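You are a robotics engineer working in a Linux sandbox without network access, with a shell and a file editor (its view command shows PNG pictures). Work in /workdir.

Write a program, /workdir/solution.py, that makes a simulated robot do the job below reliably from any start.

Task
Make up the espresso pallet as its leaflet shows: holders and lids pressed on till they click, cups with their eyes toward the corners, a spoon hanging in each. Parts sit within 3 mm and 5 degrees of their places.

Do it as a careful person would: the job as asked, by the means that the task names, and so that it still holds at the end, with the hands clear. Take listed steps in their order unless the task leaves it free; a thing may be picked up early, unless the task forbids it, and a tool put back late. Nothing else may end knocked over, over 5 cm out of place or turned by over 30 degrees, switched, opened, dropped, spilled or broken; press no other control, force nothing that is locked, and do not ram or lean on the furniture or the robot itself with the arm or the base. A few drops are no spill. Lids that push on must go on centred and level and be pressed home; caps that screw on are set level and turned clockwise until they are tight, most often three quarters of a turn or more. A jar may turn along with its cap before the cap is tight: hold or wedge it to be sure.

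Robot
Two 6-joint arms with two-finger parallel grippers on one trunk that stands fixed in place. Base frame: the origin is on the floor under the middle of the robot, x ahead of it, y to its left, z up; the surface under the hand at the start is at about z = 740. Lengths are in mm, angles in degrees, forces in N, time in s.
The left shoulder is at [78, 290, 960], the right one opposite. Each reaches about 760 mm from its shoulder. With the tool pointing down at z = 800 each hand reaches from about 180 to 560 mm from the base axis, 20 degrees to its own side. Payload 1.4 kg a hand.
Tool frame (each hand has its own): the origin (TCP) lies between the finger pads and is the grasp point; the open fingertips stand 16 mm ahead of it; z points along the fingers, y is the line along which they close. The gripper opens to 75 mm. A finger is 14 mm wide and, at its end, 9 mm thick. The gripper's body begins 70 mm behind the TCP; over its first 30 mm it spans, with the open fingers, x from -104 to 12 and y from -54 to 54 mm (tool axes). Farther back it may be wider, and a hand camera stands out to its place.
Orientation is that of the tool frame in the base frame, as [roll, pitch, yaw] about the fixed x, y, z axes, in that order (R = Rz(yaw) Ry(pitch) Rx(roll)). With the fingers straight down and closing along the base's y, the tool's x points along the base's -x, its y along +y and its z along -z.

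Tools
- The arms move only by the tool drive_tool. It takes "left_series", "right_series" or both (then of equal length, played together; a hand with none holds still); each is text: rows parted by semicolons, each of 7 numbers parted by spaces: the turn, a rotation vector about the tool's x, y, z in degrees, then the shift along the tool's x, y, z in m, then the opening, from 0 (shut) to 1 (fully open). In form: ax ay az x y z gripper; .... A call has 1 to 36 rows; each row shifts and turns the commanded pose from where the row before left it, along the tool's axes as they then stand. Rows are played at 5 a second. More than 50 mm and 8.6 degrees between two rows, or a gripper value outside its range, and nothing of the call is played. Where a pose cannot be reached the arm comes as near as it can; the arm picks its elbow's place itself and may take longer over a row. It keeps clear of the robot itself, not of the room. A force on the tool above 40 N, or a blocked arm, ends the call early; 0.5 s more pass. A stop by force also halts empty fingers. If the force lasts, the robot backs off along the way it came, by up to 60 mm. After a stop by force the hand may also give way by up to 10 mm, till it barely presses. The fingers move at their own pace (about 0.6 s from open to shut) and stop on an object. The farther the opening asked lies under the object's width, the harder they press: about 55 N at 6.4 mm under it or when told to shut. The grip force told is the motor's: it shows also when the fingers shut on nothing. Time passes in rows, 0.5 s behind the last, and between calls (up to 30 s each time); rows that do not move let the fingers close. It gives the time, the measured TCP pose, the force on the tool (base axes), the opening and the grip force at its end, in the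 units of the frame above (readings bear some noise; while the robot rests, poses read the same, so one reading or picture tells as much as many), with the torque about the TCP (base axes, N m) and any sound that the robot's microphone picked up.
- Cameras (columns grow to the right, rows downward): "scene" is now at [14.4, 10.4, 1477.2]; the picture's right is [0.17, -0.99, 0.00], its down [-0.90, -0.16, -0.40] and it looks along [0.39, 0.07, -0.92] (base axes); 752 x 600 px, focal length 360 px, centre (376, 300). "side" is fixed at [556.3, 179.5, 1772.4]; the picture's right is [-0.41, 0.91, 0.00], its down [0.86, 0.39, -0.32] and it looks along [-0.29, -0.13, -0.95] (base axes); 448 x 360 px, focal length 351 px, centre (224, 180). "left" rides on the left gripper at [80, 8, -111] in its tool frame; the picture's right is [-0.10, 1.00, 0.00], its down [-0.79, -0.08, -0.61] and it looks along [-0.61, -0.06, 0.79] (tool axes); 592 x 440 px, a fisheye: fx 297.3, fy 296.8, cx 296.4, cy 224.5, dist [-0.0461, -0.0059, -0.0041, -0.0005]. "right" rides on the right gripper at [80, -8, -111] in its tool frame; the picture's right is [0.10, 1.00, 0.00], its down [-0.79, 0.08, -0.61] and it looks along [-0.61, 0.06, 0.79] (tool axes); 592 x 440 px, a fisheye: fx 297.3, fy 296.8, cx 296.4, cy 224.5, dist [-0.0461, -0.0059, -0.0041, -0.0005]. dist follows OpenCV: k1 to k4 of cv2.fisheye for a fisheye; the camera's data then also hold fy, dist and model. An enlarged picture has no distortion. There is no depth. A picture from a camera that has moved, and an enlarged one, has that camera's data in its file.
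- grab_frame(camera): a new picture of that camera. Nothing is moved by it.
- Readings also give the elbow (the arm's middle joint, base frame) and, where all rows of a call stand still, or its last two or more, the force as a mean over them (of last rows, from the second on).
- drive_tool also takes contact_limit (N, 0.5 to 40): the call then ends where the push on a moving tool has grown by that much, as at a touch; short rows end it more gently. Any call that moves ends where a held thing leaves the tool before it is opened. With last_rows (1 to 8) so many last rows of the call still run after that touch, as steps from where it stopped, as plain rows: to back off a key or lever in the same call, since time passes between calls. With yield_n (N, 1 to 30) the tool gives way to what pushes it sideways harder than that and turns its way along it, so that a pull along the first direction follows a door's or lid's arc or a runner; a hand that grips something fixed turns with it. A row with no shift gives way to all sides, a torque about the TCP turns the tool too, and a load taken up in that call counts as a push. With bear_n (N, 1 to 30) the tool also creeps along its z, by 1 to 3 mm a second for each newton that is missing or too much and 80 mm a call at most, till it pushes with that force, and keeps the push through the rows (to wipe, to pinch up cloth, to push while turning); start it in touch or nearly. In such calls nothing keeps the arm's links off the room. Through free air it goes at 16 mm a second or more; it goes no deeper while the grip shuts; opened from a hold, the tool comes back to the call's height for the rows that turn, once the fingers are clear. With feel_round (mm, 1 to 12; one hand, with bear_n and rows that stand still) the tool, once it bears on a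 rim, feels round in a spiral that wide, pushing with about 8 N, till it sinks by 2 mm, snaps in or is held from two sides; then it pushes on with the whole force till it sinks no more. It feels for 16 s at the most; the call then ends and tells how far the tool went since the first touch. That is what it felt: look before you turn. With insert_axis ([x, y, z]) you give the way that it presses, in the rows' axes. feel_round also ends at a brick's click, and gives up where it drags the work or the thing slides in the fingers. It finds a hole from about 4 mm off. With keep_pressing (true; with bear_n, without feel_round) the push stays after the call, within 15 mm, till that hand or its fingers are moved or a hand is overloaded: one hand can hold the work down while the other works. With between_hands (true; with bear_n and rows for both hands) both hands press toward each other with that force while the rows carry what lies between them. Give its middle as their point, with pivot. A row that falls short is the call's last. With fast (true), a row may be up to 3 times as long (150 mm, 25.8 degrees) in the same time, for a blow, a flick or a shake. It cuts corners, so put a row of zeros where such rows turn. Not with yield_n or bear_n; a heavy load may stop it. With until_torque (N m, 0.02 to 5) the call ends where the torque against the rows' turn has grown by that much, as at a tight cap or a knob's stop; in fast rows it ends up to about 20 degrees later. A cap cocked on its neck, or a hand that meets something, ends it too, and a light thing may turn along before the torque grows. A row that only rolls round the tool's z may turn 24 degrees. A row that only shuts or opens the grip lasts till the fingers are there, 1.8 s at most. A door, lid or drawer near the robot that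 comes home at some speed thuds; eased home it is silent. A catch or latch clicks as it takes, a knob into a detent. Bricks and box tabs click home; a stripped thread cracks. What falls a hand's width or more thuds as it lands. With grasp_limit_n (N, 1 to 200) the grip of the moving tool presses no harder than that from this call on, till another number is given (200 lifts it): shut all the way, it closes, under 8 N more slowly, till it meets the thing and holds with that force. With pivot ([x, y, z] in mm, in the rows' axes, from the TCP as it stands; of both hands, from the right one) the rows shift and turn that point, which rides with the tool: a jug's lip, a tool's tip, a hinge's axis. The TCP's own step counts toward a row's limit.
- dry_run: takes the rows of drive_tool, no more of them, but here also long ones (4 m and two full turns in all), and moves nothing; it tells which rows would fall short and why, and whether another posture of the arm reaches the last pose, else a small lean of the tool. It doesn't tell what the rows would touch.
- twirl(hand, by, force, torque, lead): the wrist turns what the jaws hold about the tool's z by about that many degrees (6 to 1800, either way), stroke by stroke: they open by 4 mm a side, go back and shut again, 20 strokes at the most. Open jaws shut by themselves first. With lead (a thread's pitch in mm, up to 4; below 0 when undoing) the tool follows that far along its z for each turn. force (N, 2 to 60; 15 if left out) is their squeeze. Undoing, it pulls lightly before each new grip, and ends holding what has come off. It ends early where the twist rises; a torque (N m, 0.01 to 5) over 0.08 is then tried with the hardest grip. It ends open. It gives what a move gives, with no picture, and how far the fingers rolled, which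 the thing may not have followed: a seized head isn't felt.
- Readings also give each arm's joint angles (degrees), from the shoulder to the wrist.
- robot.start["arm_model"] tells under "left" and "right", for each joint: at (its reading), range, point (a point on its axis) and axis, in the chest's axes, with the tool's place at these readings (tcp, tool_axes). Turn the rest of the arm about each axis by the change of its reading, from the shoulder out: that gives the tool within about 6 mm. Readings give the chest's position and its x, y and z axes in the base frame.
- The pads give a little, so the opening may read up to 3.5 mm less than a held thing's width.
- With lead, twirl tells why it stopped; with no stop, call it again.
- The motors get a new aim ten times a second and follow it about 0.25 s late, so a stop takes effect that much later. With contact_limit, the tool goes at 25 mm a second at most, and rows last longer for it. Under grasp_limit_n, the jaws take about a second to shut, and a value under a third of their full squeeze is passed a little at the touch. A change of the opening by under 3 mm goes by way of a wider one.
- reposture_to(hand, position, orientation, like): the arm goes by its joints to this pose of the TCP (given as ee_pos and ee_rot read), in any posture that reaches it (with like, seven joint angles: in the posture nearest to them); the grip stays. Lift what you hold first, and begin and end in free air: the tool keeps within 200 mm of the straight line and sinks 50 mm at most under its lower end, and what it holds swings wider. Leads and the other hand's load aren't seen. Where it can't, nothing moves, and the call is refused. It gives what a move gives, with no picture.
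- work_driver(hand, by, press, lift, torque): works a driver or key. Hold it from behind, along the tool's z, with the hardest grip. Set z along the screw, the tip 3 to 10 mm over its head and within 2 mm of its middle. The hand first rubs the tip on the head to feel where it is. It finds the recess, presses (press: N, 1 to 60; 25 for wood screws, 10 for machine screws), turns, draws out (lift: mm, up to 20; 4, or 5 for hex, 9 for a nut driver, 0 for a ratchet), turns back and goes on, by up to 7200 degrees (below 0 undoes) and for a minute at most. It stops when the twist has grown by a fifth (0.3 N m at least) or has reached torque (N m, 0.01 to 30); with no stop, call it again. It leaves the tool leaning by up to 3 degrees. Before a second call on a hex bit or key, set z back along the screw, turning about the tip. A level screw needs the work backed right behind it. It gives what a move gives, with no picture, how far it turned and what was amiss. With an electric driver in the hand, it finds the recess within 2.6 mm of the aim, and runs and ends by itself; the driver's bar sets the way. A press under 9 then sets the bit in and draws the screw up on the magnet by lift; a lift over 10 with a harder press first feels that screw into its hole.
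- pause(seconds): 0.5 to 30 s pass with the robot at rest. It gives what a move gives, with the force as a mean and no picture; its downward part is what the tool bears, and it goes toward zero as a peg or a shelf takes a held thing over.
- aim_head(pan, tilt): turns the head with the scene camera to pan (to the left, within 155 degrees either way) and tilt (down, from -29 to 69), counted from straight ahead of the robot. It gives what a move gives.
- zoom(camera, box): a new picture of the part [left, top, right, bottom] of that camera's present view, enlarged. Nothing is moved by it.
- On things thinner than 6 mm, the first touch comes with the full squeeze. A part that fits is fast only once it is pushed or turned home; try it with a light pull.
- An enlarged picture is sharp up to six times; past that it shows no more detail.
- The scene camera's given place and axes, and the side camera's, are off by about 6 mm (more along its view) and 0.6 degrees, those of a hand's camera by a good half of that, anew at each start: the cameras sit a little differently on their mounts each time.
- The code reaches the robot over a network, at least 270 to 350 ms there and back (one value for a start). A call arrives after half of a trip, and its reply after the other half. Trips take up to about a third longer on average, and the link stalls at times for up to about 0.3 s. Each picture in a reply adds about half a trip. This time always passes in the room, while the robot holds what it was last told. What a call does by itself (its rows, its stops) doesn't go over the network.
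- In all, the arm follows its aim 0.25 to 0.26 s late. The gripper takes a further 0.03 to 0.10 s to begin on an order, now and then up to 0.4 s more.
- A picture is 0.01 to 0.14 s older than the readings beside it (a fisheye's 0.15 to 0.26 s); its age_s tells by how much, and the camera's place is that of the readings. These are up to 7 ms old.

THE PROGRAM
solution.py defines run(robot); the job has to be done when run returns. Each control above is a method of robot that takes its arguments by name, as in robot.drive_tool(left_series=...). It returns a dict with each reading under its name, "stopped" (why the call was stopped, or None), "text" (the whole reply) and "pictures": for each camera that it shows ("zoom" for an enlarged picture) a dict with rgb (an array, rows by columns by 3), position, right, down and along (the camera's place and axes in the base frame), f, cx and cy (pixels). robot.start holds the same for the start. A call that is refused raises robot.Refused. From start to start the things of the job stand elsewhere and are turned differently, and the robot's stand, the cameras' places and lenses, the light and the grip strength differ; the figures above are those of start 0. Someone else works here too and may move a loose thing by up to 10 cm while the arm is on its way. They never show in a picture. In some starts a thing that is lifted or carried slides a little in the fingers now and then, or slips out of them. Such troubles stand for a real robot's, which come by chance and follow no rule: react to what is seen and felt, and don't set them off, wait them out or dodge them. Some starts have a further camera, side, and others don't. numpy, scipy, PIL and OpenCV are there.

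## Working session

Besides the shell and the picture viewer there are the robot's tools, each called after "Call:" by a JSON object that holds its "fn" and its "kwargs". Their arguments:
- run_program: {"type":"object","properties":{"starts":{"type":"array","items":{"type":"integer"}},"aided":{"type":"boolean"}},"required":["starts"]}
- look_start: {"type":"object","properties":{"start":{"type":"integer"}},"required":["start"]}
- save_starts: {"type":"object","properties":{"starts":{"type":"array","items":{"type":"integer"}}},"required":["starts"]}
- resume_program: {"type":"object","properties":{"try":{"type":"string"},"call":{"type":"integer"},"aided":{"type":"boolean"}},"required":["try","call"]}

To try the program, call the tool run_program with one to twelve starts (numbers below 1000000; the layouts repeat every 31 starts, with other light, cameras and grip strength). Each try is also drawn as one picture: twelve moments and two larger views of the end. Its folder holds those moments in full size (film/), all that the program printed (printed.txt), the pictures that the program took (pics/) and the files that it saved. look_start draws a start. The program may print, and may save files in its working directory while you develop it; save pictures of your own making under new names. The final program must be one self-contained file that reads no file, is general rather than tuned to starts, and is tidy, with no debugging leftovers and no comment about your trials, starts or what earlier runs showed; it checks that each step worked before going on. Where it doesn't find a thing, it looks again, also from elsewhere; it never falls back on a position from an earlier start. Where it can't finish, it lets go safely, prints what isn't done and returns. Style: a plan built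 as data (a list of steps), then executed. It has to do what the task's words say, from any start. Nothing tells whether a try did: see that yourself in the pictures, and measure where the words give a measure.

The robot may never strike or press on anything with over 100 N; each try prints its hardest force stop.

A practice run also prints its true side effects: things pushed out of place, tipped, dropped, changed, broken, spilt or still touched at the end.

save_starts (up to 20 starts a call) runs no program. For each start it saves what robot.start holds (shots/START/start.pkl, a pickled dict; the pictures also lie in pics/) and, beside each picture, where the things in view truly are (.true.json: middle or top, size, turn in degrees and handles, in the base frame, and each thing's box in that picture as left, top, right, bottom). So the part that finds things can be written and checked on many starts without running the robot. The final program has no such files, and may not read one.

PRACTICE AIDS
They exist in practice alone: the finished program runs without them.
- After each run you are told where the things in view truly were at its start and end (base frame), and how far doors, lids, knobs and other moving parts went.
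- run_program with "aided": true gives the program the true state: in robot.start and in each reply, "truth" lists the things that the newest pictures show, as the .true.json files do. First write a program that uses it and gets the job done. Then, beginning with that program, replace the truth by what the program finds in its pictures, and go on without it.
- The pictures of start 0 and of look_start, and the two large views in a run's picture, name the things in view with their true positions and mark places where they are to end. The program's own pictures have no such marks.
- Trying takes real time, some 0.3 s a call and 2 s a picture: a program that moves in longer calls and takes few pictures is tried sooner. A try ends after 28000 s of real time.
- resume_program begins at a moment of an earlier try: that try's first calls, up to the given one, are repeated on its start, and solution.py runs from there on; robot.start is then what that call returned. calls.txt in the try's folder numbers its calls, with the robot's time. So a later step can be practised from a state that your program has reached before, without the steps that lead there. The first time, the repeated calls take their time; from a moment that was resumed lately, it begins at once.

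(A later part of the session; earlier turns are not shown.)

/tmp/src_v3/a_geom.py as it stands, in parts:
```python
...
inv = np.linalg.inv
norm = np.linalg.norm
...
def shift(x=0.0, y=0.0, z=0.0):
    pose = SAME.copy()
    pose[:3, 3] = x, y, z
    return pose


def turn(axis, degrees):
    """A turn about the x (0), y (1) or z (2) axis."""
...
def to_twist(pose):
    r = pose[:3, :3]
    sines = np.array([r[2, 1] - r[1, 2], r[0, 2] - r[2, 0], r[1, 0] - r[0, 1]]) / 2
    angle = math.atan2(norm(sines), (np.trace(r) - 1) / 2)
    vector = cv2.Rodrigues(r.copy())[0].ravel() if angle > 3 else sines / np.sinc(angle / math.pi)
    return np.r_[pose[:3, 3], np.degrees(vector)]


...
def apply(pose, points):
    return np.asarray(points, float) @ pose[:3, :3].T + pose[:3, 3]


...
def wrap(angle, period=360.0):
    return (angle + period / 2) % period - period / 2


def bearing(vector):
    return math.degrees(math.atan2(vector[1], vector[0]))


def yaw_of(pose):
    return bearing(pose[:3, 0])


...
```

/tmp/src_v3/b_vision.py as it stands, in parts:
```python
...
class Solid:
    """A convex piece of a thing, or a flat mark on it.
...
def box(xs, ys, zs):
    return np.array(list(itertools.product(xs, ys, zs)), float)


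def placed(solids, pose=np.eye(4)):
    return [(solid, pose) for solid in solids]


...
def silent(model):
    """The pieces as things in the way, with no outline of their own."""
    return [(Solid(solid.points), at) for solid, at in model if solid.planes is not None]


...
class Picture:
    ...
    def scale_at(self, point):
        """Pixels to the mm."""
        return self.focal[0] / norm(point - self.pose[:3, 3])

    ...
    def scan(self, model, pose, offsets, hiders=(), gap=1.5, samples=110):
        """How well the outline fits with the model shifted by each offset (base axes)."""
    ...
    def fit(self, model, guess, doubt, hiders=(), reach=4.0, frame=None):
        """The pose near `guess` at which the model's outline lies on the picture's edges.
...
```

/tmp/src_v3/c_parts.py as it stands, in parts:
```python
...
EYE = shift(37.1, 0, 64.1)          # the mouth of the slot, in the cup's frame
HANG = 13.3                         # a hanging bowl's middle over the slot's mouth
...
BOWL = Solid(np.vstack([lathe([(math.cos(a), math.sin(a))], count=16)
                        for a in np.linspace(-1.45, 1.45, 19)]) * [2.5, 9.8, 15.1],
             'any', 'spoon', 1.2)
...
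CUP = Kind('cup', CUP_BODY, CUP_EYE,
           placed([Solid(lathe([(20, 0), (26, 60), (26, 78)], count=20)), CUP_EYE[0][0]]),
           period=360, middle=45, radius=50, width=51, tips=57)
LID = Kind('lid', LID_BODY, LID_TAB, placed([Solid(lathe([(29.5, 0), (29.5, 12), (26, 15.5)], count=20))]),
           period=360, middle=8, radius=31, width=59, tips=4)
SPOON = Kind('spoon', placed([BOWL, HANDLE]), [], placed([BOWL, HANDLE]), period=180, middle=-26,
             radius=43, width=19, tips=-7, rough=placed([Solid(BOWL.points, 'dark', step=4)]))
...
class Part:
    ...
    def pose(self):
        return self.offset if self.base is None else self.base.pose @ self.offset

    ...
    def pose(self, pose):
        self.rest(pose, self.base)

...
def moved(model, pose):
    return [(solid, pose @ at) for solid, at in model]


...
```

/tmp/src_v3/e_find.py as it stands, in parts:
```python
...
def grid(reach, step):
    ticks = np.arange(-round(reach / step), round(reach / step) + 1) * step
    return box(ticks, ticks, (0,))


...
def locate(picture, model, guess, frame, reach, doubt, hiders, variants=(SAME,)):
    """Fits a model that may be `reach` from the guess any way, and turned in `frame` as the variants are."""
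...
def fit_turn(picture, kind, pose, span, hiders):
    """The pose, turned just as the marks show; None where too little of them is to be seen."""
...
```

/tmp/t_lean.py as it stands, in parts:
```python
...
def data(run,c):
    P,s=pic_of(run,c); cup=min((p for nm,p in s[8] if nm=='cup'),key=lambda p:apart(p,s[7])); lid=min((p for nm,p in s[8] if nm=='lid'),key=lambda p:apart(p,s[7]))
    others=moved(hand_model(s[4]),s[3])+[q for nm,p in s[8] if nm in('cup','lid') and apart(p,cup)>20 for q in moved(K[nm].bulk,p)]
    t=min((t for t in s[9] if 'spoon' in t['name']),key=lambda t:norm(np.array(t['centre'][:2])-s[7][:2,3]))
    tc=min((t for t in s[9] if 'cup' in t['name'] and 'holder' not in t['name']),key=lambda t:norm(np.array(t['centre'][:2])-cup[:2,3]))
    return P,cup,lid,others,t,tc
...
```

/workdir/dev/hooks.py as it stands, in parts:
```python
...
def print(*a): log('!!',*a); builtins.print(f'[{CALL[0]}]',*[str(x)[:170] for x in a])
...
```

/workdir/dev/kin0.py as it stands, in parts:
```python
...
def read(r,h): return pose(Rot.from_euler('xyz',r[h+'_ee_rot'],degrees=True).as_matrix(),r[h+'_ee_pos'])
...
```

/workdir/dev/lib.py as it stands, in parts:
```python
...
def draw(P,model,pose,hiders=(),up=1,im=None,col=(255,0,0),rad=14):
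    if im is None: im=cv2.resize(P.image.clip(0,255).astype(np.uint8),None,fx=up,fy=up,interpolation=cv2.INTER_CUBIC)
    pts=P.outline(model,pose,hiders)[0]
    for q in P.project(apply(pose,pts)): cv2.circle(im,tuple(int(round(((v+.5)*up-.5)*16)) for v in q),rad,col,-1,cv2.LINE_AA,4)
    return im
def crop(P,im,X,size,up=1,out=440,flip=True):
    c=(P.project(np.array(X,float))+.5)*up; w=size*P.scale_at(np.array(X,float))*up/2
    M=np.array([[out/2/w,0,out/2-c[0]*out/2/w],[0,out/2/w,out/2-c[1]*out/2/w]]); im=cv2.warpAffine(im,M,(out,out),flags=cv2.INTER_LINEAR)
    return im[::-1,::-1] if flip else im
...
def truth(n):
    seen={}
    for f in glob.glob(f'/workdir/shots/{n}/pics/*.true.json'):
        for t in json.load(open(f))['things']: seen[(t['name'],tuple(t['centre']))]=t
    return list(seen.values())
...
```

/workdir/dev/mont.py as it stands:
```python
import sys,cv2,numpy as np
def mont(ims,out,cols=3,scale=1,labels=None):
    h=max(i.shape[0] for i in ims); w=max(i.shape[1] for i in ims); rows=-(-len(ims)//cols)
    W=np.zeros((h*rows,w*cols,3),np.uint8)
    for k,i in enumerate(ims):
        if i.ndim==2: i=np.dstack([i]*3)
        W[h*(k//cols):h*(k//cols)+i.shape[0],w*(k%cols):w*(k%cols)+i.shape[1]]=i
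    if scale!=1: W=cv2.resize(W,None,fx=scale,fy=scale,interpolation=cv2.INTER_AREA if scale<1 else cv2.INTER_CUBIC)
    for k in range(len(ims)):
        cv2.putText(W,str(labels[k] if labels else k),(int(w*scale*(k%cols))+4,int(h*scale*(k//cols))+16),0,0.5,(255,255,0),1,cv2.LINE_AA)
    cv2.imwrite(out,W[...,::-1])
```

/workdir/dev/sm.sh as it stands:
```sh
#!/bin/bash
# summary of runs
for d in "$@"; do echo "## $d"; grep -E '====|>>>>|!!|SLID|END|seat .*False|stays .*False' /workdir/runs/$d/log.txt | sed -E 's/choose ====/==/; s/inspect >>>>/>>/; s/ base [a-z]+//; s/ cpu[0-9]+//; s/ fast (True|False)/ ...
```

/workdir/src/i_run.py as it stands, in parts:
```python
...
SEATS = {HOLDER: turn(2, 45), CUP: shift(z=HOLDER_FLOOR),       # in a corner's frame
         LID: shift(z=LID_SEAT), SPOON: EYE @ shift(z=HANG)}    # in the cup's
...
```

```bash
cd /workdir && ls; ls runs; ls runs/017_start1; cat dev/ov.py dev/lib.py; cat /tmp/t_lean.py; ls /tmp/*.png | head -50
```

```text
dev
mosaic
pics
runs
shots
solution.py
src
start0
002_start2
003_start2
004_start0
004_start8
005_start8
006_start8
007_start8
008_start0
008_start1
008_start10
008_start11
008_start2
008_start3
008_start4
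008_start5
008_start6
008_start7
008_start8
008_start9
009_start3
009_start9
010_start9
011_start9
012_start9
013_start3
013_start9
014_start3
014_start9
015_start3
015_start9
016_start9
017_start0
017_start1
017_start4
017_start5
018_start0
018_start1
018_start3
018_start9
calls.txt
ck124.pkl
ck149.pkl
ck189.pkl
ck216.pkl
ck241.pkl
ck268.pkl
ck297.pkl
ck331.pkl
ck364.pkl
ck399.pkl
ck446.pkl
ck47.pkl
ck494.pkl
ck639.pkl
ck737.pkl
ck799.pkl
ck804.pkl
ck818.pkl
ck96.pkl
film
film.png
log.txt
pics
printed.txt
seen.pkl
solution.py
exec(open('/workdir/dev/lib.py').read())
K={k.name:k for k in (HOLDER,CUP,LID,SPOON,RACK,PLATE,LEAFLET)}
@functools.cache
def run_pics(run):
    calls=[l.split() for l in open(f'/workdir/runs/{run}/calls.txt') if l.split() and l.split()[0].isdigit()]
    pc=[int(c[0]) for c in calls if c[3] in('zoom','grab_frame')]
    fs=sorted(glob.glob(f'/workdir/runs/{run}/pics/*.png'),key=lambda f:int(f.split('/')[-1].split('_')[0]))
    fs=[f for f in fs if not f.split('/')[-1].startswith('000')]
    return dict(zip(pc[::-1],fs[::-1]))
@functools.cache
def seen(run): return {s[0]:s for s in pickle.load(open(f'/workdir/runs/{run}/seen.pkl','rb'))}
def pic_of(run,call):
    s=seen(run)[call]; P=loadpic(run_pics(run)[call]); P.pose=s[3]@s[5]; return P,s
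def overlay(run,call,up=1):
    P,s=pic_of(run,call); k=K[s[2].split()[-1]]; H=moved(hand_model(s[4]),s[3])
    m=k.whole
    if k is PLATE: m=[q for nm,p in s[8] if abs(apply(inv(s[7]),p[:3,3])[:2]).max()<90 for q in moved(K[nm].whole,inv(s[7])@p)]
    return draw(P,m,s[7],H,up)
def bundle(make,p0,views,fixed=(),doubt=(20,20,20,3,3,3),widths=(1.5,1.,.7,.5,.4),sig=1.5):
    names=[k for k in p0 if k not in fixed]; p=dict(p0); poses=[v[1] for v in views]
    mk=lambda p:[make(p,*v[2:]) for v in views] if len(views[0])>2 else [make(p)]*len(views)
    dbs=doubt if np.ndim(doubt)==2 else [doubt]*len(views)
    for w in widths:
        ms=mk(p); E=[]
        for i,v in enumerate(views):
            P=v[0]; m=ms[i]; H_=getattr(P,'hid',()); poses[i]=P.fit(m,poses[i],dbs[i],H_,reach=w*2).pose
            o=P.outline(m,poses[i],H_); px,n=P.normals(poses[i],*o[:3]); s=P.scale_at(poses[i][:3,3]); g,c=P.edges(px,n,o[3],max(2,w*s)); k=c>.2
            E.append((px[k]+n[k]*g[k,None],n[k],c[k],px[k],s,o[0][k]))
        from scipy.spatial import cKDTree
        def resid(m,i,pose):
            P=views[i][0]; eye=apply(inv(pose),P.pose[:3,3]); A=[];N=[]
            for solid,at in m:
                if solid.cue:
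                    st=solid.step; solid.step=.15; a,t=solid.outline(apply(inv(at),eye)); solid.step=st
                    a=apply(at,a); A.append(a); N.append(t@at[:3,:3].T)
            A=np.vstack(A);N=np.vstack(N); k=cKDTree(A).query(E[i][5])[1]
            px=P.project(apply(pose,A[k])); n=unit(P.project(apply(pose,A[k]+.2*N[k]))-px)[:,::-1]*[1,-1]; n*=np.sign(np.sum(n*E[i][1],1))[:,None]
            return np.sum((px-E[i][0])*n,1)*np.sqrt(E[i][2])/E[i][4]
        r0=[resid(ms[i],i,poses[i]) for i in range(len(views))]; off=np.r_[0,np.cumsum([len(r) for r in r0])]; r=np.concatenate(r0)
        J=np.zeros((len(r),len(names)+6*len(views)))
        for j,k in enumerate(names):
            mm=mk({**p,k:p[k]+.05}); J[:,j]=((np.concatenate([resid(mm[i],i,poses[i]) for i in range(len(views))])-r)/.05).clip(-3,3)
        for i in range(len(views)):
            for j in range(6): J[off[i]:off[i+1],len(names)+6*i+j]=(resid(ms[i],i,poses[i]@from_twist(np.eye(6)[j]*.02))-r0[i])/.02
        x=np.zeros(J.shape[1]); pr=np.r_[[1/sig**2]*len(names),1/np.square(dbs).ravel()]; d0=np.r_[[p[k]-p0[k] for k in names],np.zeros(6*len(views))]
        for it in range(8):
            W=1/(1+((r+J@x)/(w/2.5))**2)**2/.15**2; H=J.T*W@J+np.diag(pr); x=np.linalg.solve(H,-J.T*W@r-pr*d0)
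        for j,k in enumerate(names): p[k]+=x[j]
        for i in range(len(views)): poses[i]=poses[i]@from_twist(x[len(names)+6*i:][:6])
    sd=np.sqrt(np.diag(inv(H)))
    print(' '.join(f'{k}={p[k]:.2f}({sd[j]:.2f})' for j,k in enumerate(names)),'med res',np.median(abs(r+J@x)).round(3))
    return p,poses
def view(run,call,but=()):
    P,s=pic_of(run,call); P.hid=moved(hand_model(s[4]+2*(s[4]<60)),s[3]); return P,s[7]
def view_in(run,call):
    P,s=pic_of(run,call); P.hid=moved(hand_model(s[4]+2*(s[4]<60)),s[3])+[q for nm,p in s[8] if nm!='leaflet' and not(nm==s[2].split()[-1] and norm(p[:3,3]-s[7][:3,3])<12) for q in moved(K[nm].bulk,p)]+BOARD; return P,s[7]
import sys,pickle,glob,json,time; sys.path.insert(0,'/workdir/dev')
from mont import mont
for _f in sorted(glob.glob('/workdir/src/[a-z]_*.py')): exec(compile(open(_f).read(),_f,'exec'))
np.set_printoptions(precision=2,suppress=True,linewidth=170)
def draw(P,model,pose,hiders=(),up=1,im=None,col=(255,0,0),rad=14):
    if im is None: im=cv2.resize(P.image.clip(0,255).astype(np.uint8),None,fx=up,fy=up,interpolation=cv2.INTER_CUBIC)
    pts=P.outline(model,pose,hiders)[0]
    for q in P.project(apply(pose,pts)): cv2.circle(im,tuple(int(round(((v+.5)*up-.5)*16)) for v in q),rad,col,-1,cv2.LINE_AA,4)
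    return im
def crop(P,im,X,size,up=1,out=440,flip=True):
    c=(P.project(np.array(X,float))+.5)*up; w=size*P.scale_at(np.array(X,float))*up/2
    M=np.array([[out/2/w,0,out/2-c[0]*out/2/w],[0,out/2/w,out/2-c[1]*out/2/w]]); im=cv2.warpAffine(im,M,(out,out),flags=cv2.INTER_LINEAR)
    return im[::-1,::-1] if flip else im
class Fake:
    def __init__(s,n): s.start=pickle.load(open(f'/workdir/shots/{n}/start.pkl','rb'))
def truth(n):
    seen={}
    for f in glob.glob(f'/workdir/shots/{n}/pics/*.true.json'):
        for t in json.load(open(f))['things']: seen[(t['name'],tuple(t['centre']))]=t
    return list(seen.values())
def loadpic(f):
    p=json.load(open(f.replace('.png','.json'))); p['rgb']=cv2.imread(f)[...,::-1].copy(); return Picture(p)
class Mosaic:
    def __init__(s,n):
        s.start=pickle.load(open(f'/workdir/shots/{n}/start.pkl','rb')); s.S=json.load(open(f'/workdir/mosaic/{n}.json')); s.M=cv2.imread(f'/workdir/mosaic/{n}.jpg')[...,::-1].copy(); s.im=cv2.imread(f'/workdir/mosaic/{n}_scene.png')[...,::-1].copy(); s.calls=0
    def grab_frame(s,camera): s.calls+=1; return {'pictures':{'scene':dict(s.S,rgb=s.im)}}
    def zoom(s,camera,box):
        s.calls+=1; l,t,r,b=box; k=min(752/(r-l),600/(b-t)); cx=376+k*(s.S['cx']-(l+r)/2); cy=300+k*(s.S['cy']-(t+b)/2); q=k/6
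        A=np.array([[q,0,cx-.5-q*(6*s.S['cx']-.5)],[0,q,cy-.5-q*(6*s.S['cy']-.5)]])
        M=s.M if q>0.7 else cv2.GaussianBlur(s.M,(0,0),0.35/q)
        return {'pictures':{'zoom':dict(s.S,f=s.S['f']*k,cx=cx,cy=cy,rgb=cv2.warpAffine(M,A,(752,600)))}}
exec(open('/workdir/dev/ov.py').read())
D=[('017_start1',c) for c in (494,554,568,592,639,737,799,804,818)]+[('017_start4',c) for c in (468,515,571,616,674,679,684,689,694)]
def data(run,c):
    P,s=pic_of(run,c); cup=min((p for nm,p in s[8] if nm=='cup'),key=lambda p:apart(p,s[7])); lid=min((p for nm,p in s[8] if nm=='lid'),key=lambda p:apart(p,s[7]))
    others=moved(hand_model(s[4]),s[3])+[q for nm,p in s[8] if nm in('cup','lid') and apart(p,cup)>20 for q in moved(K[nm].bulk,p)]
    t=min((t for t in s[9] if 'spoon' in t['name']),key=lambda t:norm(np.array(t['centre'][:2])-s[7][:2,3]))
    tc=min((t for t in s[9] if 'cup' in t['name'] and 'holder' not in t['name']),key=lambda t:norm(np.array(t['centre'][:2])-cup[:2,3]))
    return P,cup,lid,others,t,tc
def est(P,cup,lid,others,mode=0):
    m=CUP.whole+moved(LID.body,inv(cup)@lid); H=others+moved(silent(SPOON.body),cup@SEATS[SPOON]); y0=yaw_of(cup)
    f=locate(P,m,cup,cup@EYE,3,(2,2,2,1,1,2),H); f=P.fit(m,f.pose,(1,1,1,1,1,2),H,1.5,f.pose@EYE); cup=f.pose; sc=f.score
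    seat=cup@SEATS[SPOON]; pivot=cup@EYE@shift(z=4); H=others+moved(CUP.bulk,cup)+moved(LID.bulk,lid)
    if mode: H=others+moved(CUP.bulk[:1],cup)+moved(LID.bulk,lid)+[(Solid(box((30,41),(-6.5,6.5),(53,62.6))),cup)]
    fits=[]
    for a,b in itertools.product((0,-6,6),(0,-3.5,3.5,-7,7)):
        g=pivot@turn(0,a)@turn(1,b); f=P.fit(SPOON.body,g@inv(pivot)@seat,(1,.3,.3,2.5,2.5,3),H,2,g); fits.append(f)
    f=max(fits,key=lambda f:f.matched)
    return f,cup,H,sc,to_twist(inv(cup@EYE)@f.pose@shift(z=-HANG)),sorted([x.matched for x in fits])[::-1][:5]
if __name__=='__main__':
  ims=[]
  for run,c in D:
    P,cup,lid,others,t,tc=data(run,c); t0=time.time(); f,cup,H,sc,d,al=est(P,cup,lid,others,1)
    v=apply(inv(cup@EYE),P.pose[:3,3])
    print(run[-1],c,f'view az{bearing(v):.0f} el{math.degrees(math.asin(v[2]/norm(v))):.0f} cup {sc:.2f} y{yaw_of(cup):.1f}/{tc["yaw"]:.0f} | {f.score:.2f}/{f.matched}',d.round(1),f'tilt {norm(d[3:5]):.1f} T{t["tilt"]} y{wrap(t["yaw"]-tc["yaw"],180):.0f}',f.spread[3:].round(1),f'{time.time()-t0:.1f}s')
    ims.append(crop(P,draw(P,SPOON.body,f.pose,H,1,draw(P,CUP.marks_alone,cup,others,col=(0,255,0),rad=10),rad=10),apply(f.pose,[0,0,-22]),95,out=330))
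  mont(ims,'/tmp/m.png',6,0.8,[c for _,c in D])
/tmp/m.png
/tmp/m1.png
/tmp/m2.png
```

View /workdir/start0/pics/000_scene.png

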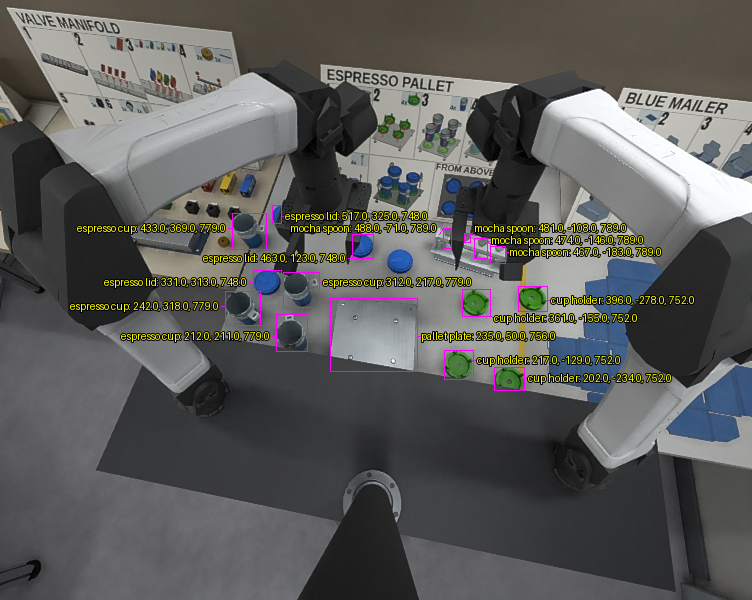

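```bash
cd /workdir && bash dev/sm.sh 017_start1 017_start4 | cut -c1-190; python3 - <<'E'
import sys; sys.path.insert(0,'dev')
exec(open('dev/lib.py').read())
for n in range(12):
    T=truth(n); print(n,[(t['name'].split()[-1],[round(v) for v in t['centre'][:2]],round(t['yaw'])) for t in T if 'plate' in t['name'] or 'rack' in t['name']][:2])
E
```

```text
## 017_start1
[51] !!  holder at the first corner: something has been moved.
[136] sight_load holder w53.6 t0.1 d[-2.5 -0.3 -1.2 -0.2 0. 0. ] SLID 0.14/8 0.23/16 0.35/32 0.86/156
[216] >> cup None [-1. 0.4 0. 0. 0. -0.2] truth [([318.0, 96.0, 811.0], -142.0, 0)] 
[241] >> cup None [0.3 -0.6 0. 0. 0. 0.2] truth [([328.0, 193.0, 811.0], 128.0, 0)] 
[268] >> cup None [0.1 -0.2 0. 0. 0. 0.2] truth [([413.0, 84.0, 811.0], -51.0, 0)] 
[297] >> cup None [1.5 0.1 0. 0. 0. 0.2] truth [([426.0, 182.0, 811.0], 39.0, 0)] 
[446] == left spoon [505.5 -101.9] h0 p49 -> [433. 63.2 849.6] drop 29 cost 10.6 t966.7 
[494] >> spoon None [-4. 0.3 0.5 -0.3 -7.6 1.4] truth [([430.0, 64.0, 823.0], 129.0, 6)] 
[494] == right spoon [531.8 -217.5] h0 p16 -> [297.8 78. 849.6] drop 0 cost 5.5 t1050.5 
[546] == left spoon [296.2 79.5] h180 p8 -> [312.9 217.5 849.1] drop 15 cost 5.3 t1135.6 
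[558] !!  spoon at the second corner: the spoon is not to be seen.
[562] == left spoon [290.6 79.9] h0 p8 -> [311.1 216.1 849.1] drop 15 cost 5.3 t1178.6 
[581] stays cup False 0.26/21
[584] !!  spoon at the second corner: the spoon does not come out of the cup.
[588] == left spoon [295.4 78.7] h180 p0 -> [313.1 216.2 849.1] drop 8 cost 5.5 t1235.0 
[639] >> spoon None [-4.3 -0.3 0.8 0.2 -2.5 -0.8] truth [([312.0, 214.0, 823.0], -46.0, 1)] 
[639] == right spoon [513. -139.1] h0 p45 -> [450.7 201.4 849.3] drop 15 cost 9.3 t1323.4 
[688] sight_load spoon w17.0 t12.6 d[-1. 0.1 0.9 0.5 14. -0.7] SLID 0.94/65 0.90/63 0.93/67 0.94/64
[688] seat spoon False n12 
[692] sight_load spoon w17.0 t2.7 d[1.2 -0.1 -0.9 -0.8 -14.8 0.6] SLID 0.74/76 0.59/64 0.50/56 0.93/94
[726] >> spoon EXC [-0. 0. -0. 0. 0. 0.] truth [([445.0, 198.0, 823.0], -141.0, 3)] 
[726] !!  spoon at the fourth corner: the plate is not where it was.
[737] >> spoon None [-1.2 0.4 -0. -0.1 -1.5 -1.7] truth [([445.0, 198.0, 823.0], -141.0, 3)] 
[737] == right spoon [520.1 -176.5] h0 p16 -> [294.5 78.4 849.7] drop 0 cost 5.4 t1498.8 
[799] >> spoon None [3.6 -2.5 0.2 10.4 -0.4 178.7] truth [([291.0, 80.0, 823.0], -147.0, 9)] 
[804] >> spoon None [3.5 -2.5 0.1 10. -0.5 178.7] truth [([291.0, 80.0, 823.0], -147.0, 9)] 
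[807] >> spoon EXC [-1.2 0.4 -0. -0.1 -1.5 -1.7] truth [([445.0, 198.0, 823.0], -141.0, 4)] 
[807] !!  spoon at the fourth corner: the plate is not where it was.
[818] >> spoon None [-1.6 0.2 0.3 0.3 -3.1 -1.8] truth [([445.0, 198.0, 823.0], -141.0, 4)] 
[821] >> spoon EXC [-4.3 -0.3 0.8 0.2 -2.5 -0.8] truth [([312.0, 214.0, 823.0], -46.0, 2)] 
[821] !!  spoon at the second corner: the plate is not where it was.
[829] >> spoon EXC [-4.3 -0.3 0.8 0.2 -2.5 -0.8] truth [([312.0, 214.0, 823.0], -46.0, 2)] 
[829] !!  spoon at the second corner: the plate is not where it was.
[837] >> spoon EXC [-4.3 -0.3 0.8 0.2 -2.5 -0.8] truth [([312.0, 214.0, 823.0], -46.0, 2)] 
[837] !!  spoon at the second corner: the plate is not where it was.
[837] !! Stopped: the spoon at the second corner could not be done.
[841] END t 1732.3 cpu 467.668764154
[841] !! The pallet is made up.
## 017_start4
[52] !!  holder at the first corner: something has been moved.
[196] >> cup None [0.5 -0.1 0. 0. 0. 0.1] truth [([310.0, 215.0, 811.0], 137.0, 0)] 
[225] >> cup None [-0.4 -0.4 0. 0. 0. 0.3] truth [([313.0, 119.0, 811.0], -133.0, 0)] 
[251] >> cup None [-0.3 0.1 0. 0. 0. -0.1] truth [([408.0, 217.0, 811.0], 46.0, 0)] 
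[279] >> cup None [-0.7 -0.5 0. 0. 0. 0.6] truth [([410.0, 120.0, 811.0], -43.0, 0)] 
[416] == left spoon [617.6 8.4] h0 p45 -> [424.9 240. 849.7] drop 15 cost 8.9 t928.6 
[468] >> spoon None [-1.6 1.6 -1.3 -0.2 -1.7 0.6] truth [([424.0, 237.0, 823.0], -129.0, 1)] 
[468] == left spoon [622.3 -32.3] h0 p49 -> [433.6 102.4 848.9] drop 29 cost 12.6 t1014.0 
[515] >> spoon None [-3.5 0.2 0.3 -0.4 -4.8 1. ] truth [([432.0, 101.0, 823.0], 138.0, 4)] 
[515] == right spoon [625.1 -107.7] h0 p38 -> [293.6 100.2 849.4] drop 15 cost 6.8 t1096.7 
[564] == left spoon [291.4 99.9] h180 p8 -> [287.8 240. 849.5] drop 15 cost 5.3 t1183.9 
[616] >> spoon None [-0.6 1.1 0.6 0.6 -0.1 2.4] truth [([287.0, 232.0, 823.0], -41.0, 6)] 
[616] == right spoon [621.1 -67. ] h0 p38 -> [294.4 99.4 850.1] drop 15 cost 7.1 t1279.7 
[674] >> spoon None [2.2 0. -1.7 -8.2 -0.3 -179.3] truth [([292.0, 94.0, 823.0], -131.0, 7)] 
[679] >> spoon None [2.2 -0.2 -0.3 -12.6 0.2 -179.5] truth [([292.0, 94.0, 823.0], -131.0, 7)] 
[684] >> spoon None [-2.8 -0.1 0.3 0.3 -5.1 -0.6] truth [([287.0, 232.0, 823.0], -41.0, 6)] 
[689] >> spoon None [-3.7 0.6 1.4 0. -6.5 0.3] truth [([432.0, 101.0, 823.0], 138.0, 6)] 
[694] >> spoon None [-0.2 0.4 -3.2 -0. 7.6 0.3] truth [([425.0, 238.0, 823.0], -128.0, 3)] 
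[698] END t 1444.6 cpu 361.816990448
[698] !! The pallet is made up.
0 [('plate', [235, 50], -85)]
1 [('plate', [417, 87], 84)]
2 [('plate', [415, 110], -90)]
3 [('plate', [315, 110], -90)]
4 [('plate', [423, 166], -88)]
5 [('plate', [442, -3], -135)]
6 [('plate', [383, 104], -93)]
7 [('plate', [309, 124], -90)]
8 [('plate', [403, 64], -90)]
9 [('plate', [295, 103], -95)]
10 [('plate', [387, 55], -97)]
11 [('plate', [421, 95], -87)]
```

```bash
cd /workdir && time python3 dev/t_eye.py 0 1 2 3 4 5
```

```text
0
   eye [298. 125.] y50 | r p16 d0 h0 c6.3 | r p16 d0 h0 c6.4 | r p16 d0 h0 c6.4 | r p16 d0 h0 c6.6
   eye [310. -13.] y-40 | r p8 d15 h180 c5.5 | r p8 d15 h180 c5.6 | r p8 d15 h180 c5.9 | r p16 d0 h180 c6.2
   eye [160. 113.] y140 | r p16 d29 h-0 c11.3 | r p16 d29 h-0 c11.3 | r p16 d29 h-0 c11.4 | r p16 d29 h-0 c11.5
   eye [172. -25.] y-130 | r p8 d29 h-180 c8.4 | r p8 d29 h-180 c8.5 | r p8 d29 h-180 c8.8 | r p16 d29 h-180 c9.2
1
   eye [493. 148.] y39 | r p45 d15 h-0 c8.6 | r p45 d15 h-0 c8.6 | r p45 d15 h-0 c8.6 | r p45 d15 h-0 c8.6
   eye [478.  11.] y-51 | - | - | - | l p49 d29 h0 c11.9
   eye [356. 163.] y129 | - | - | - | l p53 d8 h-180 c8.8
   eye [341.  26.] y-141 | r p16 d0 h180 c5.4 | r p16 d0 h180 c5.4 | r p16 d0 h180 c5.4 | r p16 d0 h180 c5.5
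2
   eye [485. 178.] y44 | r p45 d15 h-0 c9.2 | r p45 d15 h-0 c9.2 | r p45 d15 h-0 c9.3 | r p45 d15 h-0 c9.4
   eye [483.  40.] y-46 | - | - | l p53 d29 h0 c13.1 | l p45 d15 h0 c9.7
   eye [347. 180.] y134 | - | - | l p53 d8 h-180 c9.3 | l p49 d8 h-180 c8.3
   eye [345.  42.] y-136 | r p31 d15 h180 c6.4 | r p31 d15 h180 c6.6 | r p38 d15 h180 c6.8 | r p45 d8 h180 c7.2
3
   eye [384. 179.] y45 | r p38 d8 h-0 c7.7 | r p38 d8 h-0 c7.7 | r p38 d8 h-0 c7.7 | r p38 d8 h-0 c7.8
   eye [384.  41.] y-45 | l p53 d29 h0 c13.7 | l p45 d15 h0 c9.6 | l p45 d15 h0 c8.6 | l p38 d8 h0 c7.8
   eye [246. 179.] y135 | r p38 d8 h0 c8.3 | r p38 d8 h0 c8.3 | r p38 d8 h0 c8.4 | r p38 d8 h0 c8.4
   eye [246.  41.] y-135 | r p16 d0 h180 c5.5 | r p16 d0 h180 c5.7 | r p24 d15 h180 c5.9 | r p31 d15 h180 c6.3
4
   eye [490. 237.] y47 | - | - | l p53 d29 h-0 c12.9 | l p45 d15 h-0 c9.4
   eye [494.  99.] y-43 | - | - | l p53 d29 h0 c12.7 | l p45 d15 h0 c9.3
   eye [352. 233.] y137 | - | - | l p53 d8 h-180 c8.9 | l p49 d8 h-180 c8.2
   eye [356.  95.] y-133 | r p38 d15 h180 c6.8 | r p45 d8 h180 c7.1 | r p45 d8 h180 c7.3 | r p49 d8 h180 c7.6
5
   eye [540.  -2.] y0 | r p38 d8 h0 c7.8 | r p38 d8 h0 c7.9 | r p38 d8 h0 c7.9 | r p38 d8 h0 c8.0
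   eye [ 443. -101.] y-90 | r p8 d15 h180 c5.6 | r p8 d15 h180 c5.7 | r p8 d15 h180 c5.8 | r p16 d0 h180 c6.0
   eye [441.  95.] y90 | r p38 d8 h-0 c7.9 | r p38 d8 h-0 c7.9 | r p38 d8 h-0 c7.9 | r p38 d8 h-0 c8.0
   eye [344.  -4.] y-180 | r p8 d15 h-180 c5.2 | r p8 d15 h-180 c5.3 | r p8 d15 h-180 c5.4 | r p8 d15 h-180 c5.7
real	0m6.193s
user	0m5.736s
sys	0m0.649s
```

```bash
cd /workdir && python3 /tmp/t_lean.py
```

```text
1 494 view az-91 el47 cup 0.93 y-53.3/-52 | 0.55/48 [ 0.5 -0.4  0.  -6.1 -3.6  0.9] tilt 7.1 T6 y1 [0.8 0.3 2. ] 0.7s
1 554 view az-93 el47 cup 0.91 y-143.3/-143 | 0.72/48 [-0.4  0.5  0.1  6.1  2.7 -1.8] tilt 6.7 T5 y-2 [1.7 0.3 1.9] 0.7s
1 568 view az-68 el45 cup 0.84 y-142.3/-143 | 0.75/52 [ 0.3  0.4 -0.   5.8  4.5 -0.3] tilt 7.4 T5 y-2 [1.  0.3 1.3] 0.6s
1 592 view az-94 el47 cup 0.93 y-144.6/-144 | 0.67/51 [-0.5 -0.   0.   0.   3.7 -0.9] tilt 3.7 T5 y1 [2.3 0.3 1.8] 0.6s
1 639 view az84 el47 cup 0.91 y129.1/129 | 0.74/56 [-0.2 -0.  -0.  -0.4 -1.  -1.2] tilt 1.1 T1 y5 [0.7 0.2 1.6] 0.6s
1 737 view az65 el48 cup 0.84 y39.6/39 | 0.77/60 [-0.7  0.1 -0.1  0.3 -3.2 -1.1] tilt 3.2 T3 y0 [0.7 0.4 1.1] 0.6s
1 799 view az64 el47 cup 0.69 y-142.5/-147 | 0.39/33 [-0.3  0.4  0.   6.  -0.2 -0.5] tilt 6.0 T9 y0 [2.2 1.  1.7] 0.6s
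1 804 view az63 el47 cup 0.69 y-142.3/-147 | 0.44/37 [ 0.   0.4  0.   6.1 -0.2  0.3] tilt 6.1 T9 y0 [2.1 1.  1.7] 0.7s
1 818 view az64 el47 cup 0.85 y39.7/39 | 0.68/61 [-0.5  0.4 -0.   5.5 -7.7 -1.1] tilt 9.5 T4 y0 [0.5 0.4 1. ] 0.7s
4 468 view az85 el47 cup 0.89 y48.9/48 | 0.74/58 [ 0.3  0.1 -0.   0.5  0.2 -0.1] tilt 0.6 T1 y3 [0.7 0.2 1.9] 0.6s
4 515 view az-91 el47 cup 0.93 y-43.2/-42 | 0.58/50 [ 0.1 -0.5  0.  -6.6 -2.3  0.4] tilt 6.9 T4 y0 [0.8 0.3 2. ] 0.6s
4 571 view az-94 el46 cup 0.90 y-133.2/-132 | 0.78/68 [ 0.3 -0.4  0.  -5.7  4.7 -0.9] tilt 7.4 T4 y4 [2.3 0.3 1.4] 0.6s
4 616 view az54 el48 cup 0.92 y139.9/140 | 0.95/83 [-0.4  0.5 -0.   5.7 -3.5 -0.7] tilt 6.7 T6 y-1 [0.5 0.4 0.9] 0.7s
4 674 view az62 el48 cup 0.86 y-130.1/-131 | 0.79/50 [ 1.  -0.5 -0.1 -5.5  7.1 -1.5] tilt 9.0 T7 y0 [1.3 0.4 1.4] 0.7s
4 679 view az61 el48 cup 0.87 y-130.1/-131 | 0.84/53 [ 1.  -0.5 -0.1 -5.4  7.1 -1.5] tilt 9.0 T7 y0 [1.2 0.4 1.3] 0.7s
4 684 view az89 el32 cup 0.88 y140.2/140 | 0.63/64 [ 0.7  0.4  0.   6.  -1.3  0.2] tilt 6.1 T6 y-1 [2.5 0.3 2.8] 0.7s
4 689 view az-86 el47 cup 0.91 y-43.1/-42 | 0.59/45 [ 0.2 -0.  -0.   0.1 -4.4  0.6] tilt 4.4 T6 y0 [0.7 0.3 2.2] 0.6s
4 694 view az-146 el31 cup 0.90 y47.0/48 | 0.87/27 [ 0.5  0.   0.   0.6 -6.8  0.8] tilt 6.8 T3 y4 [1.8 1.7 2.1] 0.6s
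```

View /tmp/m.png

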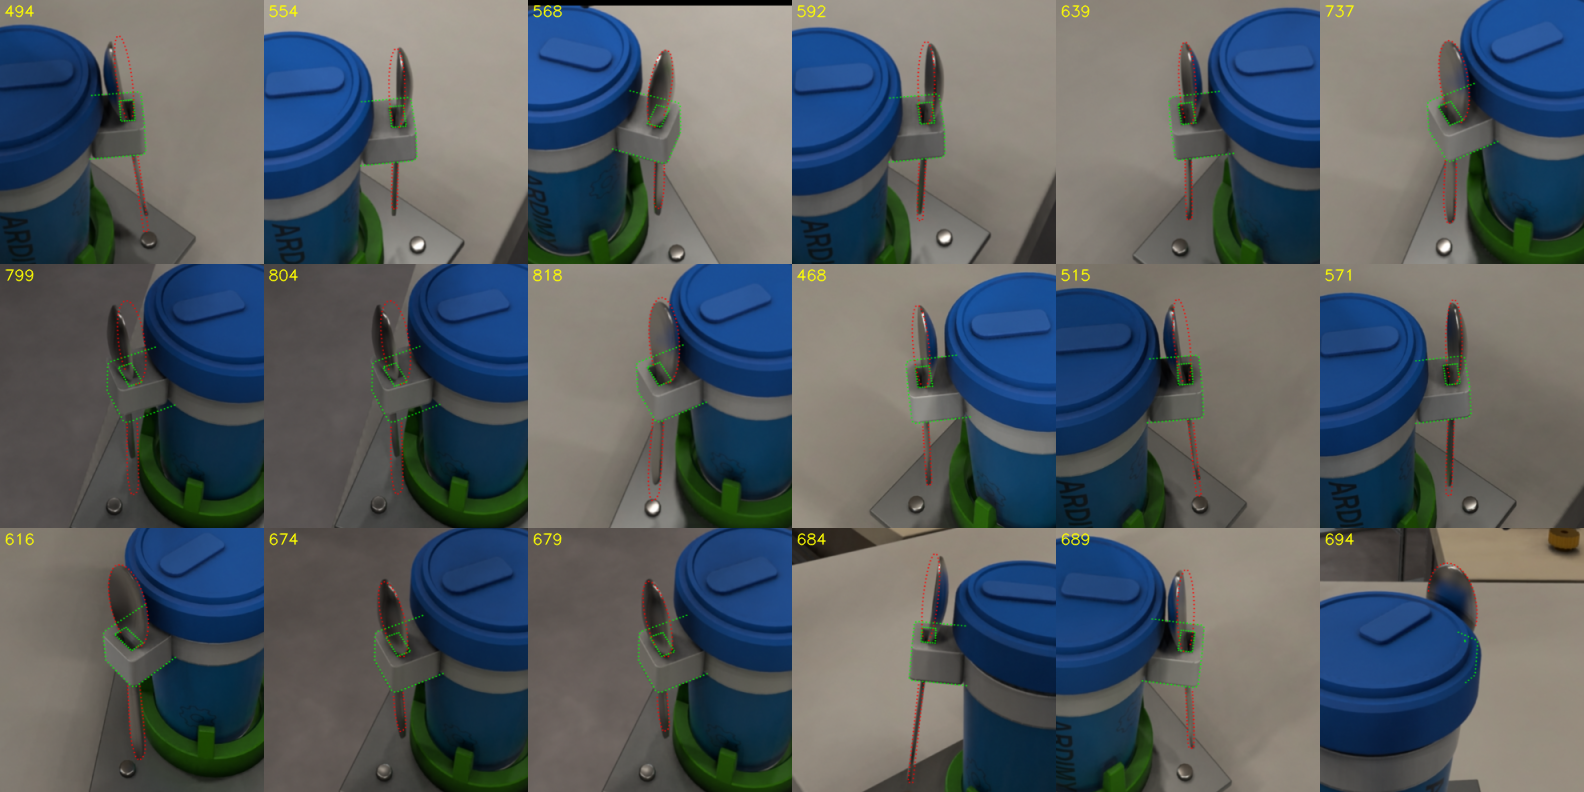

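```bash
cd /workdir && cat > /tmp/t_lean2.py <<'E'
exec(open('/tmp/t_lean.py').read().split("def est(")[0])
def handle(profile,step): return Solid(np.vstack([box((-0.8,0.8),(-w,w),(z,)) for w,z in profile]),'any','spoon',step)
SH=handle(((1.7,-14),(3.1,-50),(3.2,-57),(2.75,-62.4),(1.3,-66)),1.2)
TP=handle(((1.9,-64),(0.9,-66.9)),0.3)
BODY=placed([BOWL,SH,TP])
def est(P,cup,lid,others,top=6):
    m=CUP.whole+moved(LID.body,inv(cup)@lid); H=others+moved(silent(SPOON.body),cup@SEATS[SPOON])
    f=locate(P,m,cup,cup@EYE,3,(2,2,2,1,1,2),H); cup=f.pose
    c2=fit_turn(P,CUP,cup,12,H+moved(LID.bulk,lid)); cup=cup if c2 is None else c2
    f=P.fit(m,cup,(1,1,1,1,1,2),H,1.5,cup@EYE); cup=f.pose; sc=f.score
    pivot=cup@EYE; H=others+moved(CUP.bulk[:1],cup)+moved(LID.bulk,lid)+[(Solid(box((30,41),(-6.5,6.5),(53,62.6))),cup)]
    offs=grid(1.8,0.6)@pivot[:3,:3].T; gap=max(1.5,0.5*P.scale_at(pivot[:3,3])); C=[]
    for a,b in itertools.product(np.arange(-9,10,3),np.arange(-7.5,8,2.5)):
        g=pivot@turn(0,a)@turn(1,b)@shift(z=HANG); s=P.scan(BODY,g,offs,H,gap); i=np.argmax(s); C.append((s[i],shift(*offs[i])@g))
    C.sort(key=lambda c:-c[0])
    fits=[P.fit(BODY,g,(.7,.7,.5,2,2,4),H,1.5,g@shift(z=-HANG)) for s,g in C[:top]]
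    fits.sort(key=lambda f:-f.matched*(1-0.5/max(f.score,.1)))
    f=fits[0]
    return f,cup,H,sc,to_twist(inv(cup@EYE)@f.pose@shift(z=-HANG)),[(round(x.matched*(1-0.5/max(x.score,.1))),to_twist(inv(cup)@x.pose)[3:5].round().astype(int).tolist()) for x in fits[:4]]
if __name__=='__main__':
  ims=[]
  for run,c in D:
    P,cup,lid,others,t,tc=data(run,c); t0=time.time(); f,cup,H,sc,d,al=est(P,cup,lid,others)
    v=apply(inv(cup@EYE),P.pose[:3,3])
    print(run[-1],c,f'az{bearing(v):.0f} cup {sc:.2f} y{yaw_of(cup):.1f}/{tc["yaw"]:.0f} | {f.score:.2f}/{f.matched}',d.round(1),f'tilt {norm(d[3:5]):.1f} T{t["tilt"]} y{wrap(t["yaw"]-tc["yaw"],180):.0f}',f.spread[3:].round(1),al,f'{time.time()-t0:.1f}s')
    ims.append(crop(P,draw(P,BODY,f.pose,H,1,draw(P,CUP.marks_alone,cup,others,col=(0,255,0),rad=10),rad=10),apply(f.pose,[0,0,-22]),95,out=330))
  mont(ims,'/tmp/m.png',6,0.8,[c for _,c in D])
E
python3 /tmp/t_lean2.py
```

```text
1 494 az-91 cup 0.94 y-53.2/-52 | 0.74/67 [-2.2  0.1  0.   6.7 -6.2  0.1] tilt 9.2 T6 y1 [1.  0.2 1.8] [(22, [7, -6]), (19, [9, -5]), (13, [7, -6]), (11, [0, -7])] 1.3s
1 554 az-93 cup 0.90 y-143.3/-143 | 0.77/70 [ 1.1 -1.9 -0.1  5.8  4.7 -0.3] tilt 7.5 T5 y-2 [0.6 0.2 1.7] [(25, [6, 5]), (21, [3, 5]), (20, [1, 5]), (18, [6, 4])] 1.4s
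1 568 az-68 cup 0.84 y-142.3/-143 | 0.91/83 [ 0.6 -0.5 -0.1  3.8  4.  -0.1] tilt 5.5 T5 y-2 [0.4 0.2 1.2] [(37, [4, 4]), (36, [5, 4]), (36, [4, 4]), (28, [8, 5])] 1.2s
1 592 az-94 cup 0.92 y-144.6/-144 | 0.81/76 [ 0.9 -0.6 -0.   3.3  5.3 -1.5] tilt 6.2 T5 y1 [0.5 0.2 1.7] [(29, [3, 5]), (28, [1, 5]), (23, [5, 5]), (21, [8, 5])] 1.0s
1 639 az84 cup 0.91 y129.1/129 | 0.78/76 [-1.1 -2.1  0.1  2.  -2.1 -1. ] tilt 2.9 T1 y5 [0.8 0.2 2. ] [(27, [2, -2]), (27, [0, -2]), (25, [-3, -2]), (10, [-6, 0])] 1.5s
1 737 az65 cup 0.84 y39.6/39 | 0.84/84 [-1.6 -1.3 -0.1  2.  -3.7 -0.7] tilt 4.2 T3 y0 [0.5 0.3 1. ] [(34, [2, -4]), (34, [0, -3]), (33, [1, -3]), (7, [5, -1])] 1.0s
1 799 az68 cup 0.75 y-146.6/-147 | 0.88/74 [ 1.6  0.6  0.1 -6.1  7.5 -1.3] tilt 9.7 T9 y0 [0.4 0.2 1.5] [(32, [-6, 8]), (22, [-8, 8]), (19, [-4, 7]), (16, [0, 7])] 0.9s
1 804 az63 cup 0.69 y-142.3/-147 | 0.86/69 [ 1.8 -2.   0.1 -6.1  8.1 -3.7] tilt 10.1 T9 y0 [0.5 0.2 1.6] [(29, [-6, 8]), (21, [-3, 8]), (18, [0, 7]), (8, [5, 6])] 1.4s
1 818 az64 cup 0.84 y39.7/39 | 0.88/89 [-1.  -0.2  0.   0.4 -4.4 -1.1] tilt 4.4 T4 y0 [0.4 0.2 1. ] [(39, [0, -4]), (35, [1, -5]), (34, [-2, -3]), (33, [0, -4])] 1.4s
4 468 az85 cup 0.87 y48.9/48 | 0.75/74 [-0.8  0.1 -0.   0.5 -1.3 -1. ] tilt 1.4 T1 y3 [0.6 0.2 1.8] [(25, [1, -1]), (22, [3, -2]), (21, [0, -2]), (20, [-3, -2])] 1.4s
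4 515 az-91 cup 0.93 y-43.2/-42 | 0.83/70 [-2.2 -0.1 -0.1  9.3 -4.7  1. ] tilt 10.5 T4 y0 [0.8 0.2 1.8] [(28, [9, -5]), (27, [0, -2]), (24, [6, -5]), (19, [2, -5])] 1.5s
4 571 az-94 cup 0.90 y-133.2/-132 | 0.92/97 [ 0.6  0.7  0.1 -2.8  4.5 -0.8] tilt 5.3 T4 y4 [0.7 0.2 1.3] [(44, [-3, 5]), (41, [2, 4]), (34, [0, 5]), (31, [-1, 4])] 1.5s
4 616 az53 cup 0.92 y140.0/140 | 0.96/103 [-0.1  0.7  0.2  5.4 -3.3 -1.1] tilt 6.3 T6 y-1 [0.3 0.2 1. ] [(50, [5, -3]), (48, [6, -4]), (38, [8, -5]), (24, [3, -2])] 1.5s
4 674 az62 cup 0.86 y-130.1/-131 | 0.85/73 [ 1.5  0.1  0.  -3.1  6.7 -0.4] tilt 7.4 T7 y0 [0.4 0.2 1.5] [(30, [-3, 7]), (29, [-5, 7]), (23, [-1, 6]), (14, [6, 7])] 0.9s
4 679 az61 cup 0.87 y-130.1/-131 | 0.93/82 [ 1.2 -0.1 -0.1 -3.   6.4 -1.8] tilt 7.1 T7 y0 [0.4 0.2 1.3] [(38, [-3, 6]), (32, [-3, 7]), (28, [-5, 7]), (25, [-1, 6])] 1.0s
4 684 az89 cup 0.87 y140.1/140 | 0.73/83 [-1.4 -0.7  0.  -6.2 -3.8 -1.6] tilt 7.3 T6 y-1 [1.2 0.2 1.9] [(26, [-6, -4]), (24, [-9, -3]), (21, [-3, -4]), (19, [-6, -4])] 1.6s
4 689 az-86 cup 0.91 y-43.1/-42 | 0.76/66 [-2.1  1.8  0.   5.5 -6.2  0.5] tilt 8.3 T6 y0 [1.  0.3 1.5] [(22, [5, -6]), (17, [0, -8]), (17, [3, -6]), (14, [-3, -8])] 1.3s
4 694 az-146 cup 0.90 y47.0/48 | 0.90/27 [-1.1 -0.4  0.2  2.6 -7.2  1.9] tilt 7.6 T3 y4 [1.6 1.5 2.5] [(12, [3, -7]), (12, [3, -5]), (12, [6, -5]), (11, [0, -4])] 1.4s
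```

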